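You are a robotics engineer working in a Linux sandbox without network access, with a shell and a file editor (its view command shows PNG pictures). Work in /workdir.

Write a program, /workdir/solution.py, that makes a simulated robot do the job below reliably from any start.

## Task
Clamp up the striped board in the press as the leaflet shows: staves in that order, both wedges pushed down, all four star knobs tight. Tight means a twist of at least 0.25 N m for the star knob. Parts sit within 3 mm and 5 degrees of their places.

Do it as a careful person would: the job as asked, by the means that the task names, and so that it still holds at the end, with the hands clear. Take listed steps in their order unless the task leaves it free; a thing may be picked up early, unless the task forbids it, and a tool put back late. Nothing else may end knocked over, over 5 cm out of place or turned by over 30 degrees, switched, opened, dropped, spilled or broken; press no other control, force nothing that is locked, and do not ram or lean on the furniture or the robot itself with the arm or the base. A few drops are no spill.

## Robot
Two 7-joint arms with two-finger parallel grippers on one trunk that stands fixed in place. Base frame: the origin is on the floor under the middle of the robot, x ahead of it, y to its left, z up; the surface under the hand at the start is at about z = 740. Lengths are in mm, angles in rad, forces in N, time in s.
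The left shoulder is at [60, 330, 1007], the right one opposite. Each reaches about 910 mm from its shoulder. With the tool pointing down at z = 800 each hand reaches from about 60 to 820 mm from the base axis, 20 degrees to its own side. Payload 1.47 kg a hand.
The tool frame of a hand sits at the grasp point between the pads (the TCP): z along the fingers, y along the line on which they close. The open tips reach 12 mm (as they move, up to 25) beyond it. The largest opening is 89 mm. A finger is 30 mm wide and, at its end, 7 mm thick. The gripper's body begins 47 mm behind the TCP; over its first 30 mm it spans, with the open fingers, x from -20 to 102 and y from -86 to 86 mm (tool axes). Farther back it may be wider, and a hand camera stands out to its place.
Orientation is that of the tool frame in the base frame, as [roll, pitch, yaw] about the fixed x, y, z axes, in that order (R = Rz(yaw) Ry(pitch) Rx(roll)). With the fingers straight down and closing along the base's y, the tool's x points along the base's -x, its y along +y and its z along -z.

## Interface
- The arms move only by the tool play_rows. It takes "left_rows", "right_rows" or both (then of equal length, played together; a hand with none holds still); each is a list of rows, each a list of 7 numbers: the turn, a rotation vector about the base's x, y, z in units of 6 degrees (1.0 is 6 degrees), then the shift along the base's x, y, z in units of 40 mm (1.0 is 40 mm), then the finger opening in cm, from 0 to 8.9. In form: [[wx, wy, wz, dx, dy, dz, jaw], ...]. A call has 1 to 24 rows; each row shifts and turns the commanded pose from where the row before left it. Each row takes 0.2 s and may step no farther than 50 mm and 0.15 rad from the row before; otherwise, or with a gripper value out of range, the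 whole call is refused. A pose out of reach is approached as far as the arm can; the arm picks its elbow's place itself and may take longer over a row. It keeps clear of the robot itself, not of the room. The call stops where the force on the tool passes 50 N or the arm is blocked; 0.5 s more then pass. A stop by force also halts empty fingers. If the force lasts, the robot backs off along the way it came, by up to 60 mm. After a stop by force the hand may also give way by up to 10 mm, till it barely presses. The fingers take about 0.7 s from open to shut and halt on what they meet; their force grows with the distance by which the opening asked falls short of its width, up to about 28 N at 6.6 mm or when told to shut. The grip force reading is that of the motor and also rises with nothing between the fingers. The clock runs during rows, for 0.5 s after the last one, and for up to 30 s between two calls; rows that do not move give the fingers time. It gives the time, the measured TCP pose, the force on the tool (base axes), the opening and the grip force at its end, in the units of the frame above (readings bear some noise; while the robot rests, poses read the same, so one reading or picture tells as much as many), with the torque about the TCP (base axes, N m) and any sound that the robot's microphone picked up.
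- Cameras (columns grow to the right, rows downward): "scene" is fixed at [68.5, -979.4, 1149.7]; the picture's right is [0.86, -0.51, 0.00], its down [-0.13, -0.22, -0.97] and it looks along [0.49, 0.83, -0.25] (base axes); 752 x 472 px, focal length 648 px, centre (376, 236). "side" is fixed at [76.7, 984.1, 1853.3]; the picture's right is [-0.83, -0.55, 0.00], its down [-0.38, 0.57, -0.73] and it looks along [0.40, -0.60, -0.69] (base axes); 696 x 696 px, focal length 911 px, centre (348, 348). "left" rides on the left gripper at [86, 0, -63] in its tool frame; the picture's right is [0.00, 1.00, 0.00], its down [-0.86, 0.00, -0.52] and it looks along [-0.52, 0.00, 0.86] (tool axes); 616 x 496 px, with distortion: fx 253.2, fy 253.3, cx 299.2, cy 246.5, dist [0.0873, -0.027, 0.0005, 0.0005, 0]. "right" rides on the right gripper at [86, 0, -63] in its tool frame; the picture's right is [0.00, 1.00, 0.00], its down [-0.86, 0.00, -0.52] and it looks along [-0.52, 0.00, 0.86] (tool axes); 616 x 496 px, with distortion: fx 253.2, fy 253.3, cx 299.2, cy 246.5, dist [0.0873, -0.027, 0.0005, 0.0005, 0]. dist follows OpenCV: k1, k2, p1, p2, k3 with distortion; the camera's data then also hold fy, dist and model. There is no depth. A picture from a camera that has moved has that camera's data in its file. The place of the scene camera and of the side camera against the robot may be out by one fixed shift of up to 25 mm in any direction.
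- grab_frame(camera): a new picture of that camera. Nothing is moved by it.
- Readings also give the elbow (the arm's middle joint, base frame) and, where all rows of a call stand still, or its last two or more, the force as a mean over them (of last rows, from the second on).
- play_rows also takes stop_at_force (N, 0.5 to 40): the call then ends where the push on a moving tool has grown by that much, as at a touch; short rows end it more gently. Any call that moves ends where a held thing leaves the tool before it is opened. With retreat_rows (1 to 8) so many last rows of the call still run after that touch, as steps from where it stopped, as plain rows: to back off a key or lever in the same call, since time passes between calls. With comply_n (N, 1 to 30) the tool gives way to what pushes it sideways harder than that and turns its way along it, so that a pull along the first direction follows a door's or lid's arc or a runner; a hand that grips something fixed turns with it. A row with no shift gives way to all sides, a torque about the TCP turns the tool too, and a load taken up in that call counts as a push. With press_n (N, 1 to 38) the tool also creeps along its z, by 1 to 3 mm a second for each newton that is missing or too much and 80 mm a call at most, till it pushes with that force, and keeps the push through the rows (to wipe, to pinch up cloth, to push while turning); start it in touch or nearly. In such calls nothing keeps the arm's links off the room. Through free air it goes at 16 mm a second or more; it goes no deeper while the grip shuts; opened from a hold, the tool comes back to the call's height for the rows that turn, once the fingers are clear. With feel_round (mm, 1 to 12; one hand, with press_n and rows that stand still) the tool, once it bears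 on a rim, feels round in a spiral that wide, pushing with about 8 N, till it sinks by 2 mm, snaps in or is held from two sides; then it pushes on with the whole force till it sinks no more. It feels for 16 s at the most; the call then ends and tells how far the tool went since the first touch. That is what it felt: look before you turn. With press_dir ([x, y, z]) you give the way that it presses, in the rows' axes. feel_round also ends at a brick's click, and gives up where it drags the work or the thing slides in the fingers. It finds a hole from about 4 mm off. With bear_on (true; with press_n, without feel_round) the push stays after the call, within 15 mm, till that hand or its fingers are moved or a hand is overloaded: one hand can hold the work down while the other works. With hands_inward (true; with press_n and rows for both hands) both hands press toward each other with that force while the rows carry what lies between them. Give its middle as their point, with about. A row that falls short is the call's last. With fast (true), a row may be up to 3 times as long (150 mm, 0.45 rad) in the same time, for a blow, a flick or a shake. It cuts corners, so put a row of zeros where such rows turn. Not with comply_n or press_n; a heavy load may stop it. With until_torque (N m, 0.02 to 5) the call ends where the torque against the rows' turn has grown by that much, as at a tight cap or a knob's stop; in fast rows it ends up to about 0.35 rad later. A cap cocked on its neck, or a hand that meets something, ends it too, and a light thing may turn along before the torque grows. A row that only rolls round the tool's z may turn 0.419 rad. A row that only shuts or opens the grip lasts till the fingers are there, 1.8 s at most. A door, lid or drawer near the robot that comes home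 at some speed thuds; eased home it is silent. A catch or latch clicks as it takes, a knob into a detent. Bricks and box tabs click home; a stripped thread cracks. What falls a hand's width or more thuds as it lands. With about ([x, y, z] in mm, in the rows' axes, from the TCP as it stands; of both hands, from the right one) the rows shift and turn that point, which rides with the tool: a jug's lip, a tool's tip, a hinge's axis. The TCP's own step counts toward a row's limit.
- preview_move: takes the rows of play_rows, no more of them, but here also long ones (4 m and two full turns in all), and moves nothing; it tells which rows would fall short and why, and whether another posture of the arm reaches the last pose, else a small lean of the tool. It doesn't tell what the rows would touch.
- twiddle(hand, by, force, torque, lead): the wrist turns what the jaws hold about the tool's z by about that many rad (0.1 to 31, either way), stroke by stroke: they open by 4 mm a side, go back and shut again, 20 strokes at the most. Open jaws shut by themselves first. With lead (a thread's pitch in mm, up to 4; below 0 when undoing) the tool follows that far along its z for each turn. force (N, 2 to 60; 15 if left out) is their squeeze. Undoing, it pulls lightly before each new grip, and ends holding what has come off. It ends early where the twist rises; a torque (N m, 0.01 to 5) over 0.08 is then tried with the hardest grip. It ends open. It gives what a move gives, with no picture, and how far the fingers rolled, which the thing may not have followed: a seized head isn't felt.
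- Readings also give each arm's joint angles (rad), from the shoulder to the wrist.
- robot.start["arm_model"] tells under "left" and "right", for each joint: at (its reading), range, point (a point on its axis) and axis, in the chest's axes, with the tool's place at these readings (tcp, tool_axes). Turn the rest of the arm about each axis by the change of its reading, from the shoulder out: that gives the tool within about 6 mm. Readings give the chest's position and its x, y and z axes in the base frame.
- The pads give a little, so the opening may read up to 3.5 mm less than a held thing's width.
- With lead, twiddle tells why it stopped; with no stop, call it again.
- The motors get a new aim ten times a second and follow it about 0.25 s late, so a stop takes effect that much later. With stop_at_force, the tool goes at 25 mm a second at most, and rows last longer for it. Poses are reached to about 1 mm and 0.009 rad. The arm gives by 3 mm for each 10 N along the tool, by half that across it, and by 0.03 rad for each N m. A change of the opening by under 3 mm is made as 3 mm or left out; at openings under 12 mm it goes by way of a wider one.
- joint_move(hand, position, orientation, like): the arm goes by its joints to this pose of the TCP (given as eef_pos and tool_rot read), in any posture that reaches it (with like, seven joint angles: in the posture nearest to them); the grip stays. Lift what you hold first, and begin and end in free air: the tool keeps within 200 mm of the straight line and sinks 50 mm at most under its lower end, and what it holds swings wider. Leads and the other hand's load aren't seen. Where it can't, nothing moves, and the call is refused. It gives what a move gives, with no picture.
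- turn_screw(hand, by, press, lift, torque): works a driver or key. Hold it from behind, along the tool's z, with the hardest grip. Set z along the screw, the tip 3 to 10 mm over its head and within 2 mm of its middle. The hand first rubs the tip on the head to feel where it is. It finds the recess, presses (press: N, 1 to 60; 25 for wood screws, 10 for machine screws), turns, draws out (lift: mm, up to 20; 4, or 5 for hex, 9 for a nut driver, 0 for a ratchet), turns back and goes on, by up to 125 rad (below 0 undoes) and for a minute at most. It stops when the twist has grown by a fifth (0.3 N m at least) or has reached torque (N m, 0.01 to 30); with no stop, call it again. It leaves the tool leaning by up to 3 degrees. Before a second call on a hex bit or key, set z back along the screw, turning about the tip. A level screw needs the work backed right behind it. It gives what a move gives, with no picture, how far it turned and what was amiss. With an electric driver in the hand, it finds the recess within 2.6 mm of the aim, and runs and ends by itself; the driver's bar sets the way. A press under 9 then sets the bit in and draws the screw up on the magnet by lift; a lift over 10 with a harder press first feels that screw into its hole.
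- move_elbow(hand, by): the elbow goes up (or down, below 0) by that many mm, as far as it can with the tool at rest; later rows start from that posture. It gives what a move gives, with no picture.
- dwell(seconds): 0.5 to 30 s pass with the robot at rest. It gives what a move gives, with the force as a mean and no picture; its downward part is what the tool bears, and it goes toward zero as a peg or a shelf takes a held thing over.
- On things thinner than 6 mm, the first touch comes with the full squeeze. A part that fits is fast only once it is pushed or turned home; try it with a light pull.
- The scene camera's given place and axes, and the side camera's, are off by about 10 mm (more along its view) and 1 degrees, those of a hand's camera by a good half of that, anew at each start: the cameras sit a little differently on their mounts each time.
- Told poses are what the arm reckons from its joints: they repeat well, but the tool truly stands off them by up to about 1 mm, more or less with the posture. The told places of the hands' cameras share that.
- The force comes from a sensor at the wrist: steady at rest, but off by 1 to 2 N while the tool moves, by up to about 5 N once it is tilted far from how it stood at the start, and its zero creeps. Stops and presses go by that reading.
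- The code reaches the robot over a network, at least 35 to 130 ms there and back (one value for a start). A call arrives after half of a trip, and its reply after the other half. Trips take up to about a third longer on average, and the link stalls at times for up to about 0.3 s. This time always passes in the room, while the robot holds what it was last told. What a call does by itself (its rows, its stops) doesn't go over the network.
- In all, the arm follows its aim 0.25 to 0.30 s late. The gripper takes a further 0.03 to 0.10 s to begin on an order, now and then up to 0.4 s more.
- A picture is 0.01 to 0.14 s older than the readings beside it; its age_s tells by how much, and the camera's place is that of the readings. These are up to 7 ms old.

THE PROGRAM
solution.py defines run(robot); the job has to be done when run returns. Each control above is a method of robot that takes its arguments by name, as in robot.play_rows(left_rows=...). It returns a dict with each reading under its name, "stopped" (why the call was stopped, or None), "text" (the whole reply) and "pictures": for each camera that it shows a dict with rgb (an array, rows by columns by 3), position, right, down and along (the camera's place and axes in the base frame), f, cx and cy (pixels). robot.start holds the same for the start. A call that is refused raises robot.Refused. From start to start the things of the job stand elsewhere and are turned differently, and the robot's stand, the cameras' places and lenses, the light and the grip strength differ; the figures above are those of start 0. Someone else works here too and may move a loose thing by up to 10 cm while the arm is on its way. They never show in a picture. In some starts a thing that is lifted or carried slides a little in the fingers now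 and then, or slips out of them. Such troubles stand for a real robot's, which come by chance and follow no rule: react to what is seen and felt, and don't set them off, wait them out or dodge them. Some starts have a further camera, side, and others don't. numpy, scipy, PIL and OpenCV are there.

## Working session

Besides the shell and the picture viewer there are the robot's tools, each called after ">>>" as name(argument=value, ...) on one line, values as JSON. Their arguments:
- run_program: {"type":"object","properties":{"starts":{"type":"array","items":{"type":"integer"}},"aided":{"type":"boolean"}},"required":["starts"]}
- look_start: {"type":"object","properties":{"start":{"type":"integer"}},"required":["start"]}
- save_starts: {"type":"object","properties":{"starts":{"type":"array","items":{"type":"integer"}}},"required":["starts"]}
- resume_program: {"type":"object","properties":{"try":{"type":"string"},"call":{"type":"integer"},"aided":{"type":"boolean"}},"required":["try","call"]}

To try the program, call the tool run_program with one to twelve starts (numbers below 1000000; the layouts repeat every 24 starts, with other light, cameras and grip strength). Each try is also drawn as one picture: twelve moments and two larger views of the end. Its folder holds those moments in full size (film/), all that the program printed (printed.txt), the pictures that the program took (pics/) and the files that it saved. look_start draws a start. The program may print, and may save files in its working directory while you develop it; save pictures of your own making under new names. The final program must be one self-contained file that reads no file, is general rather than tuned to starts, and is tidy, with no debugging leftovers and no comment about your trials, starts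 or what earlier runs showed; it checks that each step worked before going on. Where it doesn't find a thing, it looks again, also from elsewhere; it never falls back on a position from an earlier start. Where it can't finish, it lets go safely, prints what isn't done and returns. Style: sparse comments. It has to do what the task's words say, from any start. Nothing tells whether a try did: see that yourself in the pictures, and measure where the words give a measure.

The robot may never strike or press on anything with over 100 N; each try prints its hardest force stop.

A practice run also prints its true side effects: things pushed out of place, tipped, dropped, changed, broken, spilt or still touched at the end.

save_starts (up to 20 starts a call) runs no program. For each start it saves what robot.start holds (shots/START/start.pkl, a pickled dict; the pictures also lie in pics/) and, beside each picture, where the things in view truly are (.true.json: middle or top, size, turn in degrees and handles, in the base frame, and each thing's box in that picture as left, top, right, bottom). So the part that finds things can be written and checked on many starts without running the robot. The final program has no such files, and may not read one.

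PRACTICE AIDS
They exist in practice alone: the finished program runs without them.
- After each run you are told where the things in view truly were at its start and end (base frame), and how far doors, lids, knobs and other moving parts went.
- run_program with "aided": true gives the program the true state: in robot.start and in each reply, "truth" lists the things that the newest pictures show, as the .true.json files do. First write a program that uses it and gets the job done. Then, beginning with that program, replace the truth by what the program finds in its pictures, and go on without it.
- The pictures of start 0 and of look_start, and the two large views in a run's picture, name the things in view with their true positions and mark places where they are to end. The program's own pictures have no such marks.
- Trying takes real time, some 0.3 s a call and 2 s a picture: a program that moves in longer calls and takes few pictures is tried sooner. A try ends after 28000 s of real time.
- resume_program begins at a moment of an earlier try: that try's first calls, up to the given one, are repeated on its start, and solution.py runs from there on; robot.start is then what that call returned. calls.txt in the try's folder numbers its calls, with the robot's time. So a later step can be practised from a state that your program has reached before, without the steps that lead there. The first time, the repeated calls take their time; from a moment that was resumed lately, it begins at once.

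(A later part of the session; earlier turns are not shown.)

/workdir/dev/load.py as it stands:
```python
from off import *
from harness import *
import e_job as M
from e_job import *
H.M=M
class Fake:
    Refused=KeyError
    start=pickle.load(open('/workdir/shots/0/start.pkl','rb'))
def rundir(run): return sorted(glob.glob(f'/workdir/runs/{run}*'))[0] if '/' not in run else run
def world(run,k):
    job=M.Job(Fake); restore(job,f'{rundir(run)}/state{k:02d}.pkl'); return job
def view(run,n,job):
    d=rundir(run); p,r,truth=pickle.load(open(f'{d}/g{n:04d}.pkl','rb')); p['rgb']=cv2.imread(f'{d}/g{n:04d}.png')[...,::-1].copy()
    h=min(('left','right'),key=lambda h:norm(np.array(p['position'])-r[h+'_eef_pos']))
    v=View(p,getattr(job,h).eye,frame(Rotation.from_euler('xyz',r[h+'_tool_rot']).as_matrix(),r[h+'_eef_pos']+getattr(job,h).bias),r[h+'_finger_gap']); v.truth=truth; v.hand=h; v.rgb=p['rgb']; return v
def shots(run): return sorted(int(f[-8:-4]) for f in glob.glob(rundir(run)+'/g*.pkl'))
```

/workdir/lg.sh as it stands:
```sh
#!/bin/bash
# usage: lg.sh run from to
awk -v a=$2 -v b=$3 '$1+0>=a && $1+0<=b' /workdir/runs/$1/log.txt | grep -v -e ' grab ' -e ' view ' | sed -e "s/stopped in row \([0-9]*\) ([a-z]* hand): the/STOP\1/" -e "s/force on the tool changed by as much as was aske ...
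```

View /workdir/runs/032_start316/g0065.png

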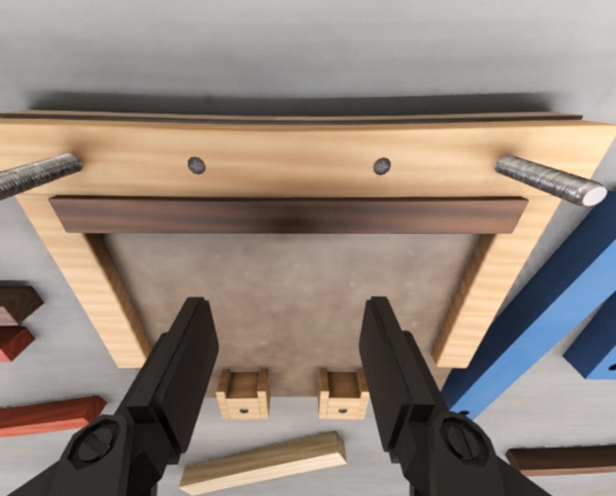

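View /workdir/runs/032_start316/v0065.jpg

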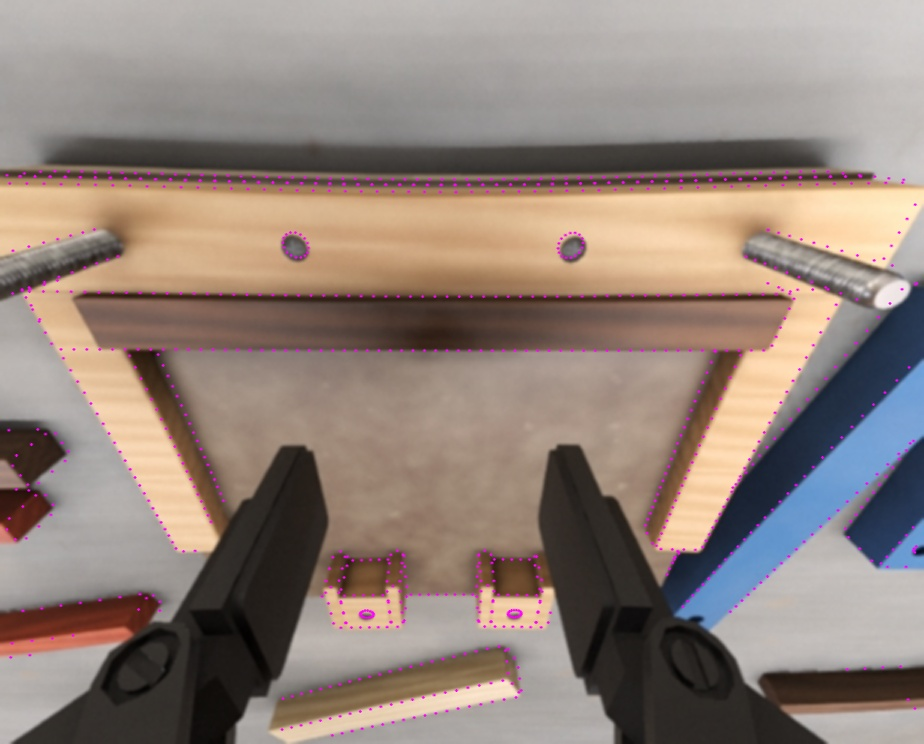

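```bash
cd /workdir; ./lg.sh 032_start316 0 66 | head -90; cat dev/show.py
```

```text
 0 0.0 STEP 0 find the press and the parts
 0 0.0 travel left 1031.80 0 <400.0 420.0 990.0 y0.0 t15.0>
 1 1.6 . l 0 <402.6 228.8 1031.9 y-179.9 t0.2> F [ 0.1 -0.2 -0.2] T 0.02 0.01 0.00 g 88.8 J0.5,-0.4,-0.2,2.3,-0.1,1.3,-2.8 {'hand': 'left', 'by': 300} 
 2 7.1 . l 24 <400.8 403.7 1031.3 y-14.3 t14.1> F [0.5 0. 0.1] T -0.02 0.07 0.00 g 88.8 J-0.3,-0.6,0.0,2.5,0.1,1.1,-0.5 
 3 8.6 . l 4 <400.7 418.7 989.7 y-0.1 t15.0> F [0.4 0.2 0. ] T -0.04 0.05 -0.01 g 88.8 J-0.4,-0.6,0.1,2.6,0.1,0.9,-0.4 
 4 9.4 . l 1 <400.2 418.7 990.0 y-0.1 t15.0> F [ 0.2 -0.1 -0.1] T 0.00 0.01 0.00 g 88.8 J-0.4,-0.6,0.1,2.6,0.1,0.9,-0.4 
 5 9.4 travel left 990.00 0 <720.0 440.0 990.0 y0.0 t30.0>
 6 12.5 . l 11 <720.5 439.0 989.1 y-0.0 t29.9> F [ 0.8 0.1 -0.1] T -0.04 0.08 -0.01 g 88.8 J-0.3,0.3,0.1,1.7,0.1,0.5,-0.3 
 7 13.3 . l 1 <720.3 439.1 989.8 y-0.0 t30.0> F [ 0.6 0. -0.1] T -0.03 0.07 -0.01 g 88.8 J-0.3,0.3,0.1,1.8,0.1,0.5,-0.3 
 8 13.3 travel left 990.00 0 <590.0 130.0 990.0 y0.0 t30.0>
 9 16.4 . l 11 <590.4 129.1 990.2 y0.1 t30.3> F [ 0.7 -0.2 0. ] T -0.01 0.10 0.01 g 88.8 J0.2,0.0,0.2,2.1,-0.4,0.5,0.7 
 10 17.2 . l 1 <590.5 129.6 990.2 y0.1 t30.1> F [ 0.7 -0.1 -0.1] T -0.02 0.09 0.00 g 88.8 J0.2,0.0,0.2,2.1,-0.4,0.5,0.7 
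 11 17.2 travel left 990.00 0 <612.5 155.7 900.0 y-80.0 t15.0>
 12 21.9 . l 16 <613.9 154.4 900.3 y-80.1 t15.0> F [-0.2 -0.3 -0.1] T 0.04 -0.03 0.01 g 88.8 J-0.1,0.4,0.3,1.8,0.2,0.9,-1.3 
 13 22.7 . l 1 <613.6 154.5 899.8 y-80.0 t15.0> F [-0.1 0. -0.3] T -0.02 -0.02 0.00 g 88.8 J-0.1,0.4,0.3,1.8,0.2,0.9,-1.3 
 14 22.7 travel left 900.00 0 <612.5 155.7 900.0 y80.0 t15.0>
 15 28.4 . l 24 <614.3 154.3 899.6 y80.0 t15.2> F [ 0.3 -0.2 0.5] T -0.01 0.06 0.01 g 88.8 J0.6,0.5,-0.2,1.6,-0.2,1.1,1.8 
 16 29.2 . l 1 <614.3 154.3 899.6 y80.0 t15.2> F [ 0.3 -0.1 0.4] T -0.01 0.06 0.00 g 88.8 J0.6,0.5,-0.2,1.6,-0.2,1.1,1.8 
 17 29.2 press <731.8 150.1 740.0 | 0.0 0.0 -0.2> 0.86 <4.9 -1.1 10.2 | -0.3 0.1 0.3>
 17 29.2 travel left 1000.00 0 <410.0 610.1 1000.0 y34.4 t0.0>
 18 33.8 . l 17 <410.9 609.5 999.6 y34.5 t0.3> F [ 0.1 -0.2 0.1] T 0.03 0.01 0.00 g 88.8 J0.1,-0.1,-0.8,2.1,-0.1,1.2,0.0 
 18 33.8 travel right 1022.10 0 <400.0 -350.0 990.0 y0.0 t15.0>
 19 39.3 . r 24 <403.6 -374.5 1021.5 y-14.2 t13.9> F [ 0. -0.3 -0.4] T 0.05 -0.01 0.04 g 88.8 J-0.1,-0.7,-0.1,2.5,-0.0,1.0,0.1 
 20 40.5 . r 3 <398.5 -350.1 989.8 y0.2 t15.0> F [ 0.4 0. -0.2] T 0.00 0.05 0.03 g 88.8 J-0.0,-0.7,-0.1,2.6,-0.0,0.9,-0.0 
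 21 41.4 . r 1 <398.4 -350.1 989.8 y0.1 t15.0> F [ 0.4 0.1 -0.1] T -0.02 0.06 0.02 g 88.8 J-0.0,-0.7,-0.1,2.6,-0.0,0.9,-0.0 
 22 41.4 travel right 990.00 0 <720.0 -330.0 990.0 y0.0 t30.0>
 23 44.4 . r 11 <719.5 -330.3 989.6 y-0.0 t30.0> F [-0.1 0.1 0. ] T 0.00 0.00 0.02 g 88.8 J0.0,0.3,-0.0,1.8,0.0,0.5,-0.0 
 24 45.3 . r 1 <719.2 -330.4 990.1 y-0.0 t30.1> F [-0.1 -0.1 -0.1] T 0.01 -0.01 0.04 g 88.8 J0.0,0.3,-0.0,1.8,0.0,0.5,-0.0 
 25 45.3 travel right 990.00 0 <450.0 0.0 990.0 y0.0 t20.0>
 26 48.8 . r 13 <449.6 -0.0 990.0 y0.1 t20.1> F [-0.1 -0.1 -0.1] T 0.02 0.00 0.04 g 88.8 J0.5,-0.1,0.3,2.1,-0.3,0.8,1.0 
 27 49.7 . r 1 <449.8 -0.4 989.8 y0.1 t20.1> F [-0.2 -0.1 0. ] T 0.03 -0.02 0.04 g 88.8 J0.5,-0.1,0.3,2.1,-0.3,0.8,1.0 
 28 49.7 travel right 990.00 0 <575.8 93.8 900.0 y-80.0 t15.0>
 29 54.3 . r 16 <575.1 93.6 899.6 y-79.9 t15.0> F [-0.2 0.1 -0.9] T -0.04 -0.02 0.03 g 88.8 J0.7,1.0,0.1,0.7,-0.3,1.6,2.2 
 30 55.2 . r 1 <575.0 93.4 899.8 y-79.9 t14.9> F [-0.1 0. -0.2] T -0.01 -0.02 0.00 g 88.8 J0.7,1.0,0.1,0.7,-0.3,1.6,2.2 
 31 55.2 travel right 900.00 0 <610.0 121.9 900.0 y80.0 t15.0>
 32 60.8 . r 24 <610.0 121.6 899.4 y80.1 t15.1> F [-0.3 0.4 -0.1] T -0.07 -0.03 0.00 g 88.8 J0.2,0.9,0.7,1.2,-0.4,1.1,-0.6 
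 33 61.7 . r 1 <610.1 121.6 899.6 y80.0 t15.1> F [-0.1 0.6 0. ] T -0.09 -0.01 0.00 g 88.8 J0.2,0.9,0.7,1.2,-0.4,1.1,-0.5 
 34 61.7 press <729.9 150.6 740.0 | 0.0 0.0 0.1> 0.93 <0.4 1.1 -3.8 | 0.3 0.5 -0.2>
 34 61.7 found holder 0.73 <662.6 -213.0 750.0 | 0.0 0.0 5.4> 0.62
 34 61.7 found walnut 0.83 <390.5 -227.2 751.0 | 0.0 0.0 95.9> 0.77
 34 61.7 found walnut 0.78 <705.2 414.1 751.0 | 0.0 0.0 88.1> 0.82
 34 61.7 found walnut 0.76 <635.0 453.9 751.0 | 0.0 0.0 90.8> 0.78
 34 61.7 found ash 0.91 <361.5 194.9 751.0 | 0.0 0.0 114.4> 0.90
 34 61.7 found ash 0.75 <780.2 416.7 751.0 | 0.0 0.0 103.6> 0.79
 34 61.7 found padauk 0.83 <472.2 457.7 751.0 | 0.0 0.0 101.2> 0.83
 34 61.7 found padauk 0.78 <597.4 480.4 751.0 | 0.0 0.0 89.2> 0.88
 34 61.7 found bar 0.95 <681.1 -103.7 751.0 | 0.0 0.0 0.9> 0.93
 34 61.7 found bar 0.94 <604.8 -30.7 751.0 | 0.0 0.0 168.9> 0.93
 34 61.7 found wedge 0.92 <842.6 -262.0 765.0 | 0.0 0.0 134.0> 0.82
 34 61.7 found wedge 0.86 <557.7 -347.3 765.0 | 0.0 0.0 99.9> 0.78
 34 61.7 found knob 0.84 <748.3 -238.2 771.0 | 0.0 0.0 36.1> 0.68
 34 61.7 found knob 0.73 <741.1 -168.5 771.0 | 0.0 0.0 34.7> 0.54
 34 61.7 found knob 0.65 <670.9 -177.2 771.0 | 0.0 0.0 35.8> 0.59
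 34 61.7 found knob 0.65 <678.3 -245.3 771.0 | 0.0 0.0 36.5> 0.45
 34 61.7 STEP 1 lay stave 1 (walnut)
 34 61.7 plan left walnut True 2.70 <705.2 414.1 751.0 | 0.0 0.0 88.1> <706.0 438.1 769.0 y88.1 t0.0> 40.00 <710.8 150.4 769.0 | 0.0 0.0 90.0>
 34 61.7 travel right 1000.00 0 <410.0 -609.9 1000.0 y-34.4 t0.0>
 35 76.0 . r 0 <610.2 121.9 899.6 y80.0 t15.1> F [-0.2 -0.3 0.1] T 0.03 -0.02 0.01 g 88.8 J0.3,0.8,0.5,1.2,-0.2,1.0,-0.7 {'hand': 'right', 'by': 300} 
 36 81.3 . r 23 <408.7 -609.5 1000.5 y-34.4 t0.1> F [0.3 0.1 0.3] T -0.03 0.05 0.00 g 88.8 J-0.5,-0.1,-0.1,2.1,-0.0,1.2,-0.1 
 36 81.3 travel left 1000.00 0 <706.0 438.1 866.0 y88.1 t0.0>
 37 84.8 . l 14 <708.1 436.8 866.3 y88.0 t0.2> F [-0.5 -0.4 0.5] T 0.05 -0.09 -0.01 g 88.8 J0.2,0.8,-0.6,1.2,0.4,1.2,1.1 
 38 85.6 . l 1 <707.7 437.3 865.7 y88.0 t0.3> F [-0.2 0.1 0.1] T -0.03 -0.03 0.00 g 88.8 J0.2,0.8,-0.6,1.2,0.4,1.2,1.1 
 39 85.6 update walnut 0.91 <704.9 414.4 751.0 | 0.0 0.0 87.5> [-0.3 0.3 0. ]
 39 85.6 update walnut 0.90 <634.9 453.5 751.0 | 0.0 0.0 90.9> [-0.2 -0.4 0. ]
 39 85.6 update ash 0.94 <780.1 417.6 751.0 | 0.0 0.0 103.5> [-0.1 0.9 0. ]
 39 85.6 update padauk 0.85 <595.8 480.7 751.0 | 0.0 0.0 89.4> [-1.7 0.3 0. ]
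 40 87.9 . l 2 <707.7 438.2 819.1 y87.5 t0.3> F [-0.6 0.1 0.1] T -0.01 -0.09 0.00 g 40.4 J0.2,0.9,-0.6,1.3,0.5,1.1,1.1 
 41 89.0 . l 2 <707.8 438.1 802.0 y87.5 t0.4> F [-0.5 0. 0.2] T -0.01 -0.08 0.00 g 40.4 J0.2,0.9,-0.5,1.3,0.5,1.1,1.1 
 42 89.9 . l 1 <707.8 437.8 803.4 y87.5 t0.3> F [-0.2 -0.1 0.2] T 0.00 -0.03 0.00 g 40.4 J0.2,0.9,-0.5,1.3,0.5,1.1,1.1 
 43 90.7 . l 1 <706.7 437.8 803.2 y87.5 t0.2> F [-0.5 0.1 0.3] T -0.02 -0.07 0.00 g 40.4 J0.2,0.9,-0.5,1.3,0.5,1.1,1.1 
 43 90.7 settle [-0.2 -0.5 0.2] [-0.1 0.3 -0.2]
 44 92.8 . l 7 <707.0 438.3 769.2 y87.5 t0.3> F [-0.4 0.2 0.2] T -0.03 -0.06 0.00 g 40.4 J0.2,1.0,-0.5,1.3,0.5,1.0,1.1 {'saf': 6} 
 45 94.2 . l 1 <706.9 438.4 768.7 y87.5 t0.3> F [-0.3 0.2 0. ] T -0.02 -0.06 -0.01 g 18.0 J0.2,1.0,-0.5,1.3,0.5,1.0,1.1 
 45 94.2 gap 18.00 18.00
 46 95.5 . l 3 <706.4 438.7 798.9 y87.5 t0.3> F [-0.5 0. -0.6] T 0.01 -0.08 -0.01 g 18.0 J0.2,0.9,-0.6,1.3,0.5,1.1,1.1 
 46 95.5 travel left 822.70 0 <693.8 174.5 822.7 y90.0 t0.2>
 47 96.5 . l 1 <706.3 438.2 823.2 y87.5 t0.4> F [-0.4 0.1 -0.4] T -0.01 -0.06 -0.01 g 18.0 J0.2,0.9,-0.6,1.3,0.5,1.1,1.1 
 48 97.8 . l 0 <706.4 438.6 823.5 y87.5 t0.4> F [-0.6 0.1 -0.3] T 0.00 -0.08 -0.01 g 18.0 J-0.1,0.8,-0.1,1.3,0.1,1.0,1.3 {'hand': 'left', 'by': 300} 
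 49 100.2 . l 8 <694.9 174.2 822.2 y90.1 t0.2> F [-0.3 0. -0.4] T 0.02 -0.05 -0.01 g 18.0 J0.3,0.8,-0.1,1.3,0.1,1.0,1.8 
 50 101.1 . l 1 <695.1 174.3 821.9 y90.1 t0.3> F [-0.3 0.2 -0.7] T -0.01 -0.05 -0.01 g 18.0 J0.3,0.8,-0.1,1.3,0.1,1.0,1.8 
 51 101.1 hold 0.73 <-0.5 0.0 0.0 | -0.0 -0.0 -0.2> 0.79 <-0.5 -0.1 0.7 | 0.0 -0.2 -0.2> slid
 51 101.1 local press 0.68 314.99 <-0.1 0.1 0.0 | 0.0 0.0 -0.1>
 52 102.3 . l 1 <694.5 174.9 811.3 y90.1 t0.3> F [-0.6 -0.6 -0.2] T 0.04 -0.08 0.00 g 18.0 J0.3,0.8,-0.1,1.3,0.1,1.0,1.8 
 52 102.3 settle [-0. -0.2 -0.6] [0. 0.4 0.5]
 53 105.8 . l 13 <694.8 175.4 786.8 y90.1 t0.5> F [-0.6 -0.1 0.3] T 0.01 -0.05 0.00 g 18.0 J0.3,0.8,-0.1,1.3,0.1,1.0,1.8 {'saf': 3} STOP13 force; the commanded pose now lies on the row's lin
 53 105.8 lower [0.3 0.3 0.9]
 54 106.8 . l 1 <694.8 175.5 786.8 y90.1 t0.5> F [-0.7 0.1 0.2] T -0.03 -0.10 0.00 g 21.1 J0.3,0.8,-0.1,1.3,0.1,1.0,1.8 
 55 107.9 . l 2 <694.4 175.5 820.9 y90.1 t0.5> F [-0.7 0.3 -0.2] T -0.05 -0.10 -0.01 g 21.1 J0.3,0.8,-0.1,1.3,0.1,1.0,1.8 
 55 107.9 travel left 821.80 0 <664.7 150.4 816.6 y-0.0 t0.0>
 56 111.8 . l 15 <666.3 150.6 815.7 y0.2 t0.1> F [-0.4 0.1 -0.1] T -0.03 -0.06 0.00 g 60.0 J0.1,0.7,0.2,1.5,-0.1,1.0,0.4 
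"""show.py run n1 n2 ... [crop x y z size] : montage of raw pictures, cropped round a point"""
from load import *
run=sys.argv[1]; a=sys.argv[2:]; j=world(run,1); P=None
if 'at' in a: i=a.index('at'); P=np.array(list(map(float,a[i+1:i+4]))); S=int(a[i+4]) if len(a)>i+4 else 80; a=a[:i]
out=[]
for n in map(int,a):
    v=view(run,n,j); im=v.rgb[...,::-1]
    if P is not None:
        u,w=v.pixels(apply(inv(v.pose),P)); im=cv2.resize(cv2.getRectSubPix(np.ascontiguousarray(im),(2*S,2*S),(float(u),float(w))),(400,400),interpolation=cv2.INTER_CUBIC)
    im=im.copy(); cv2.putText(im,str(n),(5,20),0,.6,(0,0,255),2); out.append(im)
k=4 if P is not None else 3; k=min(k,len(out)); out+=[out[0]*0]*(-len(out)%k)
cv2.imwrite('/workdir/tmp/a.png',np.vstack([np.hstack(out[i:i+k]) for i in range(0,len(out),k)]))
```

```bash
cd /workdir; grep -n -E "STEP (10|19|26)|touch|pressed|TROUBLE" runs/032_start318/log.txt | cut -c1-150 | tail -50; grep -n "def fingertip" -A8 src/*.py; grep -n "def finger_reach" -A5 src/*.py; grep -n "^TILTS" src/*.py
```

```text
128:  71  130.4 TROUBLE the stave came down on something
179: 101  175.5 TROUBLE the walnut slipped out
442: 261  409.9 TROUBLE the padauk is not in its place
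744: 443  695.9 STEP 10 push the wedges down
751: 447  702.5 touch -0.30 [-0.2  0.4  0.7]
753: 448  706.8 pressed -0.20 [-0.3  0.4  0.3]
760: 452  713.4 touch 0.00 [-0.2  0.2  0.5]
762: 453  718.1 pressed 0.10 [-0.2  0.6  0.1]
769: 457  724.7 touch -0.10 [-0.2  0.9  0.1]
771: 458  728.8 pressed -0.30 [-0.3  0.3  0.8]
778: 462  735.3 touch -0.10 [-0.2  0.4  0.4]
780: 463  739.9 pressed 0.20 [-0.4  0.5  0.2]
1185: 744 1185.2 STEP 19 push the wedges down again
1192: 748 1193.3 touch 0.60 [-0.4  0.7  0.3]
1194: 749 1197.5 pressed -0.20 [0.1 0.5 0.4]
1204: 756 1206.6 touch 0.40 [-0.4  1.   0.4]
1206: 757 1211.1 pressed -0.20 [-0.6  1.1  0.6]
1486: 958 1566.9 STEP 26 push the wedges down again
1493: 962 1576.0 touch 3.70 [-0.2 -0.5 -0.5]
1495: 963 1580.4 pressed 3.00 [-0.8 -0.2  0.4]
1502: 967 1586.8 touch 3.30 [-0.6 -0.7 -1.2]
1504: 968 1591.0 pressed 2.60 [-0.6 -0.6 -0.1]
src/d_plan.py:184:def fingertip(point, yaw, tilt):
src/d_plan.py-185-    """The tool pose that sets the lowest part of the shut fingers on a point."""
src/d_plan.py-186-    tip, c, s = finger_reach(0), np.cos(tilt), np.sin(tilt)
src/d_plan.py-187-    return flat(*point, yaw) @ tool_pose((15 * c - tip * s) * (tilt > 0), 0, tip * c + 15 * s, 0, tilt)
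src/d_plan.py-188-
src/d_plan.py-189-
src/d_plan.py-190-def slides(thing, others, table):
src/d_plan.py-191-    """For each direction, the shifts in steps of 10 mm by which a thing can slide freely over the table."""
src/d_plan.py-192-    shifts = apply(flat(0, 0, 0, heading(thing.pose[:3, 0])), circle(0, 0, 0, 1, 16))[:, None] * np.arange(0, 200, 10)[:, None]
src/a_geo.py:209:def finger_reach(gap):
src/a_geo.py-210-    return np.interp(gap, (0, 20, 30, 40, 60, 75, 89), (24.5, 25, 24.9, 24, 21.1, 17.3, 12.2))
src/a_geo.py-211-
src/a_geo.py-212-
src/a_geo.py-213-def hand_shape(gap):
src/a_geo.py-214-    """In the tool frame; the corners outline what the hand hides from its camera."""
src/d_plan.py:24:TILTS = rad(np.array([0, 4, 8, 12, 16, 20, 25, 30, 35, 40, 45, 50, 55]))
```

```bash
cd /workdir; cat src/a_geo.py | sed -n 1,290p
```

```text
"""Clamps up the striped board in the press: staves, wedges, bars, star knobs.

Lengths are in mm, angles in rad. A pose is a 4 x 4 matrix in the base frame unless its name says otherwise.
"""
from contextlib import suppress
from functools import partial
from itertools import product

import cv2
import numpy as np
from numpy import pi, radians as rad
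from numpy.linalg import inv, norm
from scipy.spatial import ConvexHull
from scipy.spatial.transform import Rotation

TABLE = 740.0
ORDER = ("walnut", "ash", "padauk", "walnut", "padauk", "ash", "walnut")  # from the fence, as on the leaflet

# Places in the press frame: origin on the table under the middle of the fence's face, x towards the fence.
BED = 18.0
SLOTS = (-42.0, 42.0)
BAR_X, BAR_Y = -83.0, (-95.0, 95.0)
STUD_X, STUD_TOP = (15.0, -181.0), 77.0
THREAD_TOP, THREAD_SEAT, PITCH = 80.3, 72.7, 1.25  # heights of a knob's middle

SNUG, TIGHT = 0.22, 0.45  # N m
AROUND = [(0, 0)] + [(r * np.cos(a + turn), r * np.sin(a + turn))  # offsets at which a hole is tried on a stud
                     for r, turn in ((1.2, 0), (2.1, pi / 6), (2.4, 0)) for a in rad((180, 240, 0, 120, 300, 60))]


# ---------------------------------------------------------------- geometry

def rotv(w):
    return Rotation.from_rotvec(w).as_matrix()


def logv(R):
    return Rotation.from_matrix(R).as_rotvec()


def frame(R=np.eye(3), p=(0, 0, 0)):
    T = np.eye(4)
    T[:3, :3], T[:3, 3] = R, p
    return T


def flat(x, y, z, yaw=0.0):
    c, s = np.cos(yaw), np.sin(yaw)
    return np.array([[c, -s, 0, x], [s, c, 0, y], [0, 0, 1, z], [0, 0, 0, 1.0]])


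def turned(*w):
    return frame(rotv(w))


def nudge(v):
    """A small move: three shifts in mm, three turns in hundredths of a radian."""
    return frame(rotv(np.asarray(v[3:6]) / 100), v[:3])


def raised(T, height):
    return flat(0, 0, height) @ T


def swung(T, pivot, angle):
    """The pose, turned about an upright axis through the pivot."""
    return flat(*pivot, angle) @ flat(*-pivot) @ T


def levelled(T):
    """The pose, turned so that the axis nearest to upright is upright."""
    axis = np.argmax(abs(T[2, :3]))
    return frame(Rotation.align_vectors([0, 0, 1], T[:3, axis] * np.sign(T[2, axis]))[0].as_matrix() @ T[:3, :3], T[:3, 3])


def mean_on_table(poses):
    mean = np.mean(poses, 0)
    return flat(*mean[:2, 3], TABLE, heading(mean[:3, 0]))


def difference(A, B):
    """How far apart two poses are: (mm, rad)."""
    return norm(A[:3, 3] - B[:3, 3]), norm(logv(A[:3, :3] @ B[:3, :3].T))


def apply(T, X):
    return np.asarray(X) @ T[:3, :3].T + T[:3, 3]


def wrap(angle, period=2 * pi):
    return (angle + period / 2) % period - period / 2


def heading(v):
    return np.arctan2(v[..., 1], v[..., 0])


def ramp(x, zero, one):
    return np.clip((x - zero) / (one - zero), 0, 1)


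def circle(x, y, z, r, n=16):
    a = np.arange(n) * 2 * pi / n
    return np.c_[x + r * np.cos(a), y + r * np.sin(a), np.full(n, z)]


class Shape:
    """Edges to fit to pictures, convex solids that hide what is behind them, and boxes for clearance."""

    def __init__(self):
        self.ends, self.normals, self.weights = np.zeros((0, 2, 3)), np.zeros((0, 2, 3)), np.zeros(0)
        self.solids, self.corners = [], []
        self.box_poses, self.box_halves = np.zeros((0, 4, 4)), np.zeros((0, 3))

    def edges(self, a, b, n0, n1, weight):
        if weight:
            self.ends = np.r_[self.ends, np.stack([a, b], 1)]
            self.normals = np.r_[self.normals, np.stack(np.broadcast_arrays(n0, n1, a)[:2], 1)]
            self.weights = np.r_[self.weights, np.full(len(a), weight)]

    def prism(self, low, high, weights=(0.3, 1, 1), solid=True):
        """Corners run anticlockwise; the weights are those of the foot, side and top edges."""
        low, high = np.array(low, float), np.array(high, float)
        low2, high2 = np.roll(low, -1, 0), np.roll(high, -1, 0)
        sides = np.cross(low2 - low, high - low)
        sides /= norm(sides, axis=1)[:, None]
        up = np.array([0, 0, 1.0])
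        self.edges(low, low2, sides, -up, weights[0])
        self.edges(low, high, sides, np.roll(sides, 1, 0), weights[1])
        self.edges(high, high2, sides, up, weights[2])
        if solid:
            self.solids.append((np.r_[sides, [-up, up]], np.r_[(sides * low).sum(1), -low[0, 2], high[0, 2]]))
            self.corners.append(np.r_[low, high])
        return self

    def room(self, x0, x1, y0, y1, z0, z1, pose=np.eye(4)):
        low, high = np.array([x0, y0, z0], float), np.array([x1, y1, z1], float)
        self.box_poses = np.r_[self.box_poses, [pose @ frame(p=(low + high) / 2)]]
        self.box_halves = np.r_[self.box_halves, [abs(high - low) / 2]]
        return self

    def box(self, x0, x1, y0, y1, z0, z1, **options):
        y0, y1 = sorted((y0, y1))
        base = [(x0, y0), (x1, y0), (x1, y1), (x0, y1)]
        self.prism([(*p, z0) for p in base], [(*p, z1) for p in base], **options)
        return self.room(x0, x1, y0, y1, z0, z1)

    def rod(self, x, y, r, z0, z1, **options):
        self.prism(circle(x, y, z0, r), circle(x, y, z1, r), **options)
        return self.room(x - r, x + r, y - r, y + r, z0, z1)

    def mark(self, points, facing=(0, 0, 1), weight=1):
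        points = np.array(points, float)
        self.edges(points, np.roll(points, -1, 0), np.array(facing, float), np.zeros(3), weight)
        return self


def press_shape():
    s = Shape().box(-208, 30, -135, 135, 0, BED).box(0, 30, -135, 135, BED, 36)
    for side, slot, stud_y in zip((-1, 1), SLOTS, BAR_Y):
        s.box(-142, 0, side * 112, side * 135, BED, 30)
        s.box(-204, -172, slot - 13, slot + 13, BED, 38)
        for cheek in (-1, 1):
            s.box(-204, -163.6, slot + cheek * 13, slot + cheek * 20, BED, 38)
        for x, foot in zip(STUD_X, (36, 25)):
            s.rod(x, stud_y, 4, foot, STUD_TOP - 1, weights=(0, 1, 0))
        s.room(STUD_X[1] - 7, STUD_X[1] + 7, stud_y - 7, stud_y + 7, BED, 25)
        s.mark(circle(-190.3, slot, 38, 3.8)).mark(circle(15, slot, 36, 3.8)).mark(circle(-196, side * 123, BED, 4.5))
    return s


def stick_shape(length, width, holes=()):
    s = Shape().box(-length / 2, length / 2, -width / 2, width / 2, -11, 11)
    for x in holes:
        for face in (-1, 1):
            s.mark(circle(x, 0, 11 * face, 5), (0, 0, face))
    return s


def wedge_shape():
    """Its upright face looks along x."""
    foot = [(-6, -12, -25), (16, -12, -25), (16, 12, -25), (-6, 12, -25)]
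    top = [(-16, -12, 25), (16, -12, 25), (16, 12, 25), (-16, 12, 25)]
    return Shape().prism(foot, top, weights=(1, 1, 1)).room(-16, 16, -12, 12, -25, 25)


def knob_shape():
    low, high = (circle(0, 0, z, 17 + 2.2 * np.cos(np.arange(48) * pi / 4), 48) for z in (-0.5, 11))
    s = Shape().prism(low, high, weights=(1, 1, 1), solid=False)
    s.prism(circle(0, 0, -0.5, 15), circle(0, 0, 11, 15), weights=(0, 0, 0))
    s.prism(circle(0, 0, -11, 9.5), circle(0, 0, -0.5, 9.5), weights=(1, 1, 0))
    for z in (-11, 11.6):
        s.mark(circle(0, 0, z, 6.2), (0, 0, np.sign(z)), 3).mark(circle(0, 0, z, 3.5), (0, 0, np.sign(z)))
    for k in range(3):
        lobes = (np.array([-2, -1, 0, 1, 2, 22, 23, 24, 25, 26]) + 8 * k) % 48
        s.prism(low[lobes], high[lobes], weights=(0, 0, 0)).room(-19, 19, -11, 11, -11, 11, flat(0, 0, 0, k * pi / 3))
    return s


def leaflet_shape():
    """Origin under the middle of the lower edge, x away from the robot."""
    foot = [(0, -210, 0), (190, -210, 0), (190, 210, 0), (0, 210, 0)]
    ridge = [(190, -210, 265), (191, -210, 265), (191, 210, 265), (190, 210, 265)]
    s = Shape().prism(foot, ridge, weights=(0, 0, 0))
    s.mark([foot[0], foot[3], ridge[3], ridge[0]], (-0.81, 0, 0.58))
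    return s.room(0, 326, -210, 210, -60, 0, turned(0, -np.arctan2(265, 190), 0))


def finger_reach(gap):
    return np.interp(gap, (0, 20, 30, 40, 60, 75, 89), (24.5, 25, 24.9, 24, 21.1, 17.3, 12.2))


def hand_shape(gap):
    """In the tool frame; the corners outline what the hand hides from its camera."""
    s, tip, inner = Shape(), finger_reach(gap), gap / 2
    for side in (-1, 1):
        s.box(-15, 15, side * inner, side * (inner + 7), tip - 42, tip, weights=(0, 0, 0))
        s.box(-11, 11, side * (inner + 7), side * (inner + 13.5), tip - 44, tip - 11, weights=(0, 0, 0))
        link = [(0, 42), (16, 42), (34, 64), (52, 68), (52, 85), (4, 85)]
        s.corners.append(np.array([(x, side * (inner + y), tip - z) for x in (-17, 17) for y, z in link]))
        s.room(-19, 19, side * inner, side * (inner + 24), tip - 58, tip - 42)
        s.room(-19, 19, side * inner, side * (64 + gap / 4), -77, tip - 58)
    s.box(-20, 20, -45, 45, -75, -47, weights=(0, 0, 0))
    return s.room(20, 103, -28, 28, -100, -47).room(-45, 45, -64, 64, -250, -77)


def open_pads_shape():
    """The outline of the wide open pads as the hand's camera sees it."""
    s = Shape()
    for side in (-1, 1):
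        a = np.array([(14.8, 52.5, -4), (-14.8, 44.7, -24), (-11, 44.7, 10), (14.8, 46, 10)]) * (1, side, 1)
        b = np.array([(14.8, 52.5, 7), (-14.8, 44.7, 6), (11, 44.7, 10), (14.8, 51, 10)]) * (1, side, 1)
        s.edges(a, b, np.array([0.7, 0, -0.7]), np.zeros(3), 1)
    return s


class Kind:
    def __init__(self, name, shape, half, twins=(np.eye(4),), sure=0.48):
        self.name, self.shape, self.half, self.long = name, shape, np.array(half, float), half[0] > 50
        self.twins = twins  # turns that map it onto itself
        self.sure = sure  # the least merit of a fit that is believed
        self.corners = np.concatenate(shape.corners + [shape.ends.reshape(-1, 3)])
        self.rests = [self.on_table(np.eye(3)), self.on_table(rotv((0, pi / 2, 0)))]  # upright, and a quarter turn from it

    def on_table(self, R):
        return frame(R, (0, 0, TABLE - (self.corners @ R[2]).min()))

    def turns_needed(self, pose):
        """How many quarter turns in the fingers get it upright; a stick goes from its side by way of its end."""
        up = pose[2, :3]
        return (1, 2, 0)[np.argmax(abs(up))] if self.long else int(up[2] < 0.88) + int(up[2] < -0.5)

    def apart(self, A, B):
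        """How far apart two of its poses are: (mm, rad)."""
        traces = np.einsum("ij,tkj,ik->t", B[:3, :3], np.array(self.twins)[:, :3, :3], A[:3, :3])
        return norm(A[:3, 3] - B[:3, 3]), np.arccos(np.clip((traces.max() - 1) / 2, -1, 1))


class Thing:
    def __init__(self, kind, pose):
        self.kind, self.pose, self.loose = kind, pose, kind not in (PRESS, LEAFLET)

    @property
    def at(self):
        return self.pose[:3, 3]

    @property
    def toppled(self):
        return self.kind.turns_needed(self.pose)


def stick(name, length, width, holes=()):
    twins = [np.eye(4)] + [turned(*w) for w in pi * np.eye(3)]
    return Kind(name, stick_shape(length, width, holes), (length / 2, width / 2, 11), twins=twins)


STAVES = {name: stick(name, 220, width) for name, width in (("walnut", 18), ("ash", 30), ("padauk", 16))}
BAR = stick("bar", 230, 30, holes=(-98, 98))
WEDGE = Kind("wedge", wedge_shape(), (16, 12, 25))
KNOB = Kind("knob", knob_shape(), (19, 19, 11), twins=[flat(0, 0, 0, a) for a in rad(np.arange(0, 360, 10))], sure=0.6)
HOLDER = Kind("holder", Shape().box(-112.5, 112.5, -60, 60, -10, 10), (112.5, 60, 10))
PRESS = Kind("press", press_shape(), (0, 0, 0))
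LEAFLET = Kind("leaflet", leaflet_shape(), (0, 0, 0))
PADS = open_pads_shape()
STOCK = {**{kind: ORDER.count(name) for name, kind in STAVES.items()}, BAR: 2, WEDGE: 2, KNOB: 4}
```

```bash
cd /workdir; ./lg.sh 032_start318 744 758; ./lg.sh 032_start318 956 972; grep -n " press " runs/032_start318/log.txt | head -4; for d in runs/0[12]*/log.txt runs/032*/log.txt; do grep -h " pressed " $d; done | awk '{print $4}' | sort -n | awk '{a[NR]=$1} END{print NR, a[1], a[int(NR*.02)], a[int(NR*.1)], a[int(NR*.5)], a[int(NR*.9)], a[int(NR*.98)], a[NR-3],a[NR-2],a[NR-1],a[NR]}'
```

```text
 744 1185.2 . r 3 <743.3 -48.6 879.9 y63.5 t16.0> F [ 0.1 0.8 -0.9] T -0.07 -0.01 -0.01 g 49.7 J0.2,0.9,0.3,1.0,-0.0,1.0,-0.8 
 744 1185.2 STEP 19 push the wedges down again
 744 1185.2 travel right 881.00 0 <572.0 8.2 857.5 y-0.2 t0.0>
 745 1188.6 . r 11 <570.6 8.0 857.3 y0.3 t0.1> F [-0.3 0.7 -0.4] T -0.10 -0.05 0.01 g 0.0 J0.6,0.6,0.0,1.6,-0.0,1.0,0.6 
 746 1189.4 . r 1 <571.0 8.0 854.4 y0.3 t0.1> F [-0.1 0.6 0. ] T -0.07 -0.03 0.01 g 0.0 J0.6,0.6,0.0,1.6,-0.0,1.0,0.6 
 747 1190.2 . r 1 <570.9 8.0 854.4 y-0.2 t0.4> F [-0.1 0.4 -0.2] T -0.04 -0.02 0.00 g 0.0 J0.6,0.6,0.0,1.5,-0.0,1.0,0.6 
 747 1190.2 settle [-0.2 -0.1 -0.1] [-0.1 -0.2 0.7]
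 748 1193.3 . r 12 <571.3 8.8 833.1 y-0.2 t0.4> F [-0.4 0.7 0.3] T -0.08 -0.03 0.01 g 0.0 J0.6,0.6,0.0,1.6,-0.0,1.0,0.6 {'saf': 3} STOP12 force; the commanded pose now lies on the row's line
 748 1193.3 touch 0.60 [-0.4 0.7 0.3]
 749 1197.5 . r 23 <571.8 8.9 832.3 y-0.2 t0.1> F [0.1 0.5 0.4] T -0.06 -0.03 0.01 g 0.0 J0.6,0.6,0.0,1.6,-0.0,0.9,0.6 {'saf': 30} STOP18 force; the commanded pose now lies on the row's line
 749 1197.5 pressed -0.20 [0.1 0.5 0.4]
 750 1198.6 . r 2 <571.3 8.4 861.8 y-0.2 t0.1> F [-0.3 0.6 -0.8] T -0.08 -0.06 -0.01 g 0.0 J0.6,0.6,0.0,1.5,-0.0,1.0,0.6 
 750 1198.6 travel right 862.30 0 <572.3 92.2 857.5 y-0.2 t0.0>
 751 1200.2 . r 5 <570.9 91.7 856.7 y-0.0 t0.1> F [-0.2 0.9 -0.6] T -0.13 -0.05 0.01 g 0.0 J0.7,0.8,0.0,1.2,-0.0,1.1,0.7 
 752 1201.1 . r 1 <571.1 91.3 853.6 y-0.0 t0.1> F [-0.3 0.6 0.2] T -0.07 -0.04 0.01 g 0.0 J0.7,0.8,0.0,1.2,-0.0,1.1,0.7 
 753 1201.9 . r 1 <570.8 92.3 855.0 y-0.0 t0.1> F [-0.1 0.9 -0.1] T -0.12 -0.02 0.01 g 0.0 J0.7,0.8,0.0,1.2,-0.0,1.1,0.7 
 754 1202.8 . r 1 <572.3 91.4 853.6 y-0.1 t0.1> F [ 0.1 0.6 -0.3] T -0.08 0.00 0.01 g 0.0 J0.7,0.8,0.0,1.2,-0.0,1.1,0.7 
 755 1203.6 . r 1 <571.8 92.7 855.1 y-0.0 t0.1> F [-0.4 0.4 -0.4] T -0.05 -0.07 0.01 g 0.0 J0.7,0.8,0.0,1.2,-0.0,1.1,0.7 
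 755 1203.6 settle [0.4 0.6 0.6] [0.3 0. 0.2]
 756 1206.6 . r 12 <571.2 92.6 832.9 y-0.0 t0.1> F [-0.4 1. 0.4] T -0.10 -0.08 0.01 g 0.0 J0.7,0.8,0.0,1.2,-0.0,1.1,0.7 {'saf': 3} STOP12 force; the commanded pose now lies on the row's line
 756 1206.6 touch 0.40 [-0.4 1. 0.4]
 757 1211.1 . r 23 <571.7 93.4 832.3 y-0.4 t0.2> F [-0.6 1.1 0.6] T -0.09 -0.03 0.00 g 0.0 J0.7,0.8,0.0,1.2,-0.0,1.1,0.7 {'saf': 30} STOP19 force; the commanded pose now lies on the row's li
 757 1211.1 pressed -0.20 [-0.6 1.1 0.6]
 758 1212.1 . r 2 <571.0 92.2 861.6 y-0.4 t0.2> F [-0.4 0.9 -0.2] T -0.12 -0.06 0.00 g 0.0 J0.7,0.8,0.0,1.2,-0.0,1.1,0.7 
 758 1212.1 STEP 20 put on a front knob
 758 1212.1 plan right knob True -0.41 <748.1 -396.8 771.0 | 0.0 0.0 37.5> <748.1 -396.8 788.2 y-102.5 t0.0> 58.00 <550.5 145.3 828.0 | 0.0 0.0 -0.2>
 758 1212.1 travel right 885.18 0 <748.1 -396.8 885.2 y-102.5 t0.0>
 956 1564.5 . l 1 <747.3 144.3 834.4 y118.4 t0.1> F [ 1.5 -1.7 -1. ] T 0.04 -0.06 0.60 g 36.0 J0.4,1.1,-0.3,0.7,0.3,1.3,2.2 
 957 1565.6 . l 1 <747.3 144.3 834.4 y117.3 t0.1> F [-0.3 -0.7 -1.1] T 0.11 -0.04 0.00 g 50.4 J0.4,1.1,-0.3,0.7,0.3,1.3,2.2 
 957 1565.6 stroke 0.05 0.61 72.69
 958 1566.9 . l 3 <741.8 146.1 878.6 y117.4 t0.2> F [-0.3 -0.4 -1.2] T 0.08 -0.04 -0.01 g 50.4 J0.4,1.1,-0.3,0.7,0.3,1.4,2.2 
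 958 1566.9 STEP 26 push the wedges down again
 958 1566.9 travel left 879.40 0 <572.0 8.2 857.5 y-0.2 t0.0>
 959 1571.7 . l 18 <571.7 8.4 857.6 y0.3 t0.4> F [-0.4 -0.3 -1.3] T 0.06 -0.06 -0.01 g 0.0 J0.5,0.6,0.1,1.6,-0.1,1.0,0.6 
 960 1572.5 . l 1 <572.8 8.8 854.1 y0.4 t0.4> F [ 0. -0.4 -1.3] T 0.08 0.00 0.00 g 0.0 J0.5,0.6,0.1,1.6,-0.1,1.0,0.6 
 961 1573.4 . l 1 <572.7 8.3 854.3 y-0.1 t0.4> F [-0.5 -0.4 -1.4] T 0.08 -0.05 -0.01 g 0.0 J0.5,0.6,0.1,1.6,-0.0,1.0,0.6 
 961 1573.4 settle [-0.2 0.1 -0.2] [ 0.1 -0.6 0.4]
 962 1576.0 . l 12 <572.5 8.0 836.2 y-0.1 t0.3> F [-0.2 -0.5 -0.5] T 0.06 -0.04 0.00 g 0.0 J0.5,0.6,0.1,1.6,-0.0,0.9,0.6 {'saf': 3} STOP10 force; the commanded pose now lies on the row's lin
 962 1576.0 touch 3.70 [-0.2 -0.5 -0.5]
 963 1580.4 . l 24 <572.2 7.4 835.5 y-0.1 t0.3> F [-0.8 -0.2 0.4] T 0.04 0.00 0.00 g 0.0 J0.5,0.6,0.1,1.6,-0.0,0.9,0.6 {'saf': 30} STOP19 force; the commanded pose now lies on the row's line
 963 1580.4 pressed 3.00 [-0.8 -0.2 0.4]
 964 1581.4 . l 2 <572.3 8.2 865.4 y-0.1 t0.2> F [ 0. -0.3 -1.4] T 0.07 0.01 0.00 g 0.0 J0.5,0.6,0.1,1.6,-0.0,1.0,0.6 
 964 1581.4 travel left 865.50 0 <572.3 92.2 857.5 y-0.2 t0.0>
 965 1583.2 . l 5 <573.8 93.2 856.7 y-0.1 t0.3> F [-0.3 -0.4 -1.4] T 0.06 -0.04 -0.01 g 0.0 J0.4,0.4,0.0,1.8,-0.0,0.9,0.4 
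 966 1584.1 . l 1 <573.1 92.4 854.0 y-0.1 t0.3> F [-0.1 -0.6 -1.2] T 0.11 -0.01 -0.01 g 0.0 J0.4,0.4,0.0,1.8,-0.0,0.9,0.4 
 966 1584.1 settle [-0.1 0.2 -0.5] [ 0.1 -0.6 -0.2]
 967 1586.8 . l 12 <573.3 92.8 835.8 y-0.1 t0.2> F [-0.6 -0.7 -1.2] T 0.11 -0.06 -0.01 g 0.0 J0.4,0.5,0.0,1.8,-0.0,0.9,0.4 {'saf': 3} STOP10 force; the commanded pose now lies on the row's l
 967 1586.8 touch 3.30 [-0.6 -0.7 -1.2]
 968 1591.0 . l 24 <574.0 92.7 835.1 y-0.1 t0.2> F [-0.6 -0.6 -0.1] T 0.13 -0.03 0.00 g 0.0 J0.4,0.5,0.0,1.8,-0.0,0.9,0.4 {'saf': 30} STOP18 force; the commanded pose now lies on the row's l
 968 1591.0 pressed 2.60 [-0.6 -0.6 -0.1]
 969 1592.0 . l 2 <572.8 93.0 864.1 y-0.1 t0.1> F [-0.3 -0.7 -1.3] T 0.13 -0.04 0.00 g 0.0 J0.4,0.4,0.0,1.8,-0.0,0.9,0.5 
 969 1592.0 STEP 27 clear the hands
 969 1592.0 travel left 1000.00 0 <410.0 609.8 1000.0 y34.4 t0.0>
 970 1593.7 . l 5 <572.9 93.1 999.0 y-0.1 t0.1> F [ 0.2 -0.4 -1.5] T 0.08 0.02 -0.01 g 0.0 J0.4,0.3,0.1,1.6,-0.0,1.3,0.4 
 971 1597.5 . l 15 <409.8 609.9 999.6 y34.1 t0.4> F [-0.1 -0.4 -1. ] T 0.08 -0.01 -0.01 g 88.8 J-0.2,-0.1,-0.5,2.0,-0.1,1.2,-0.0 
 971 1597.5 DONE
1:   0    0.0 STEP 0 find the press and the parts
24:  17   30.0 press <732.0 49.4 740.0 | 0.0 0.0 -0.4> 0.84 <-3.4 2.0 -1.9 | -0.3 0.2 0.9>
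49:  35   66.2 press <730.3 49.9 740.0 | 0.0 0.0 0.0> 0.87 <2.9 2.1 5.1 | 0.3 -0.5 -0.0>
97:  52  107.4 local press 0.63 334.72 <0.9 0.3 0.0 | 0.0 0.0 -0.1>
207 -1.40 -1.20 -0.80 -0.10 0.90 1.60 2.80 2.90 2.90 3.00
```

```bash
cd /workdir; cat src/c_arm.py
```

```text
from b_vis import *
# ---------------------------------------------------------------- arms

DOWN = np.diag([1.0, -1, -1, 1])


class Trouble(Exception):
    """A step did not go as it should."""


def tool_pose(x, y, z, yaw=0.0, tilt=0.0):
    """Fingers down, camera towards yaw; a tilt points the fingers that way too and raises the camera."""
    return flat(x, y, z, yaw) @ turned(0, -tilt, 0) @ DOWN


def yaw_and_swing(T):
    """Splits tool poses into a yaw and a turn about a level axis that leans the tool."""
    z = T[..., :3, 2]
    lean = np.arccos(np.clip(-z[..., 2], -1, 1)) / np.maximum(np.hypot(z[..., 0], z[..., 1]), 1e-9)
    yaw = np.arctan2(T[..., 1, 0] + T[..., 0, 1], T[..., 0, 0] - T[..., 1, 1])
    return yaw, np.stack([z[..., 1] * lean, -z[..., 0] * lean], -1)


class Arm:
    STRETCH, TWIST = 640, rad(138)  # limits: wrist from the shoulder, yaw from the arm's bearing

    def __init__(self, robot, side, readings):
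        self.robot, self.side, self.readings, self.eye = robot, side, readings, Eye()
        self.sign = 1 if side == "left" else -1
        self.shoulder = np.array(robot.start["chest position"]) + robot.start["arm_model"][side]["point"][0]
        self.opening, self.bias = 89.0, np.zeros(3)
        self.sync()

    def read(self, name):
        return np.array(self.readings[f"{self.side}_{name}"], float)

    @property
    def pose(self):
        return frame(Rotation.from_euler("xyz", self.read("tool_rot")).as_matrix(), self.read("eef_pos") + self.bias)

    @property
    def target(self):
        return self.pose_at(self.aim)

    @property
    def gap(self):
        return float(self.read("finger_gap"))

    def bearing(self, T):
        return heading(T[..., :3, 3] - self.shoulder)

    def twist(self, T):
        return wrap(yaw_and_swing(T)[0] - self.bearing(T))

    def stretch(self, T):
        offset, z = T[..., :3, 3] - self.shoulder, T[..., :3, 2]
        along = (offset * z).sum(-1)
        return np.hypot(along - 246.8, norm(offset - along[..., None] * z, axis=-1) - 76)

    def reaches(self, T):
        near = norm((T[..., :3, 3] - 246.8 * T[..., :3, 2] - self.shoulder)[..., :2], axis=-1)
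        near = near < 235 + 150 * ramp(T[..., 2, 2], -0.75, -0.35)
        outward = abs(wrap(heading(T[..., :3, 2]) - self.bearing(T))) < 1
        upright = T[..., 2, 2] < np.where(outward, -0.24, -0.75)
        return (self.stretch(T) < self.STRETCH) & (abs(self.twist(T)) < self.TWIST) & ~near & upright

    def within_reach(self, T):
        """The pose, drawn in towards the shoulder as far as it has to be."""
        T = T.copy()
        while self.stretch(T) > self.STRETCH + 2 and norm(T[:2, 3] - self.shoulder[:2]) > 300:
            T[:2, 3] -= 0.004 * (T[:2, 3] - self.shoulder[:2])
        return T

    def coordinates(self, T, twist=0.0):
        """Position, yaw and swing; the yaw is unwound to suit the wrist joint."""
        yaw, swing = yaw_and_swing(T)
        middle = self.bearing(T) + twist
        return np.r_[T[:3, 3], middle + wrap(yaw - middle), swing]

    @staticmethod
    def pose_at(q):
        return frame(rotv((q[4], q[5], 0)), q[:3]) @ flat(0, 0, 0, q[3]) @ DOWN

    def sync(self):
        self.aim = self.coordinates(self.pose, self.sign * self.read("joint angles")[6])

    def steps(self, start, poses, stride=40, turn=0.13):
        """Coordinates from start on through the poses."""
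        path = [start]
        for T in poses:
            a, b = path[-1], self.coordinates(T)
            n = int(np.ceil(max(norm((b - a)[:3]) / stride, norm((b - a)[3:]) / turn, 1e-3)))
            path += [a + (b - a) * k / n for k in range(1, n + 1)]
        return path

    def go(self, *poses, opening=None, stride=40, turn=0.13, pause=0, **options):
        """Moves through the poses. Returns why it was stopped, or None."""
        self.opening = self.opening if opening is None else float(np.clip(opening, 0, 89))
        path = self.steps(self.aim, poses, stride, turn)
        path += [path[-1]] * pause
        turns = [self.pose_at(q)[:3, :3] for q in path]
        rows = [[*logv(R1 @ R0.T) / rad(6), *(q1 - q0)[:3] / 40, self.opening / 10]
                for q0, q1, R0, R1 in zip(path, path[1:], turns, turns[1:])]
        for i in range(0, len(rows), 24):
            self.readings.update(self.robot.play_rows(**{f"{self.side}_rows": rows[i:i + 24]}, **options))
            if self.readings["stopped"]:
                break
        self.aim = path[-1]
        shift, turn = difference(self.pose, self.target)
        if self.readings["stopped"] or shift > 5 or turn > 0.04:
            self.sync()
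        return self.readings["stopped"]

    def settle(self, T):
        """Goes to a pose and corrects the aim for where the arm really stands."""
        for gain in (0.8, 0.6, 0.5, 0):
            if self.go(T, stride=12):
                raise Trouble("the hand was stopped on its way")
            miss = self.coordinates(self.pose) - self.aim
            if norm(miss[:2]) < 0.55 and abs(miss[2]) < 0.9 and abs(miss[3]) < 0.005:
                break
            self.aim = self.aim + gain * miss
        note("settle", miss[:3], miss[3:] * 100)

    def rise(self, height):
        return self.go(self.within_reach(raised(self.target, height)), stride=18)

    def touch(self, shift, force, stride=1.0):
        """Moves by a shift until something stops the hand. Returns whether it did."""
        return bool(self.go(frame(p=shift) @ self.target, stride=stride, stop_at_force=force))

    def lift_elbow(self):
        """The elbow drifts sideways as the arm works, and would run a shoulder joint to its end."""
        wrist = (self.pose[:3, 3] - 246.8 * self.pose[:3, 2] - self.shoulder)[:2]
        elbow = (self.read("elbow") - self.shoulder)[:2]
        if abs(wrist[0] * elbow[1] - wrist[1] * elbow[0]) > 65 * norm(wrist):
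            self.readings.update(self.robot.move_elbow(hand=self.side, by=300))
            self.sync()

    def tangled(self):
        """Leaning the hand far can flip the wrist or the shoulder over, which spoils the arm's reach."""
        return abs(self.read("joint angles")[[2, 4]]).max() > 1.7

    def untangle(self, T):
        usual = [-self.sign * self.bearing(T), 0.1, 0, 1.9, 0, 1.2, self.sign * self.twist(T)]
        self.readings.update(self.robot.joint_move(hand=self.side, position=(T[:3, 3] - self.bias).tolist(), like=list(map(float, usual)),
                                                   orientation=Rotation.from_matrix(T[:3, :3]).as_euler("xyz").tolist()))
        self.sync()

    def grip(self, opening):
        self.go(opening=opening, pause=1)

    def look(self):
        self.go(pause=1)
        return View(self.robot.grab_frame(camera=self.side)["pictures"][self.side], self.eye, self.pose, self.gap)
```

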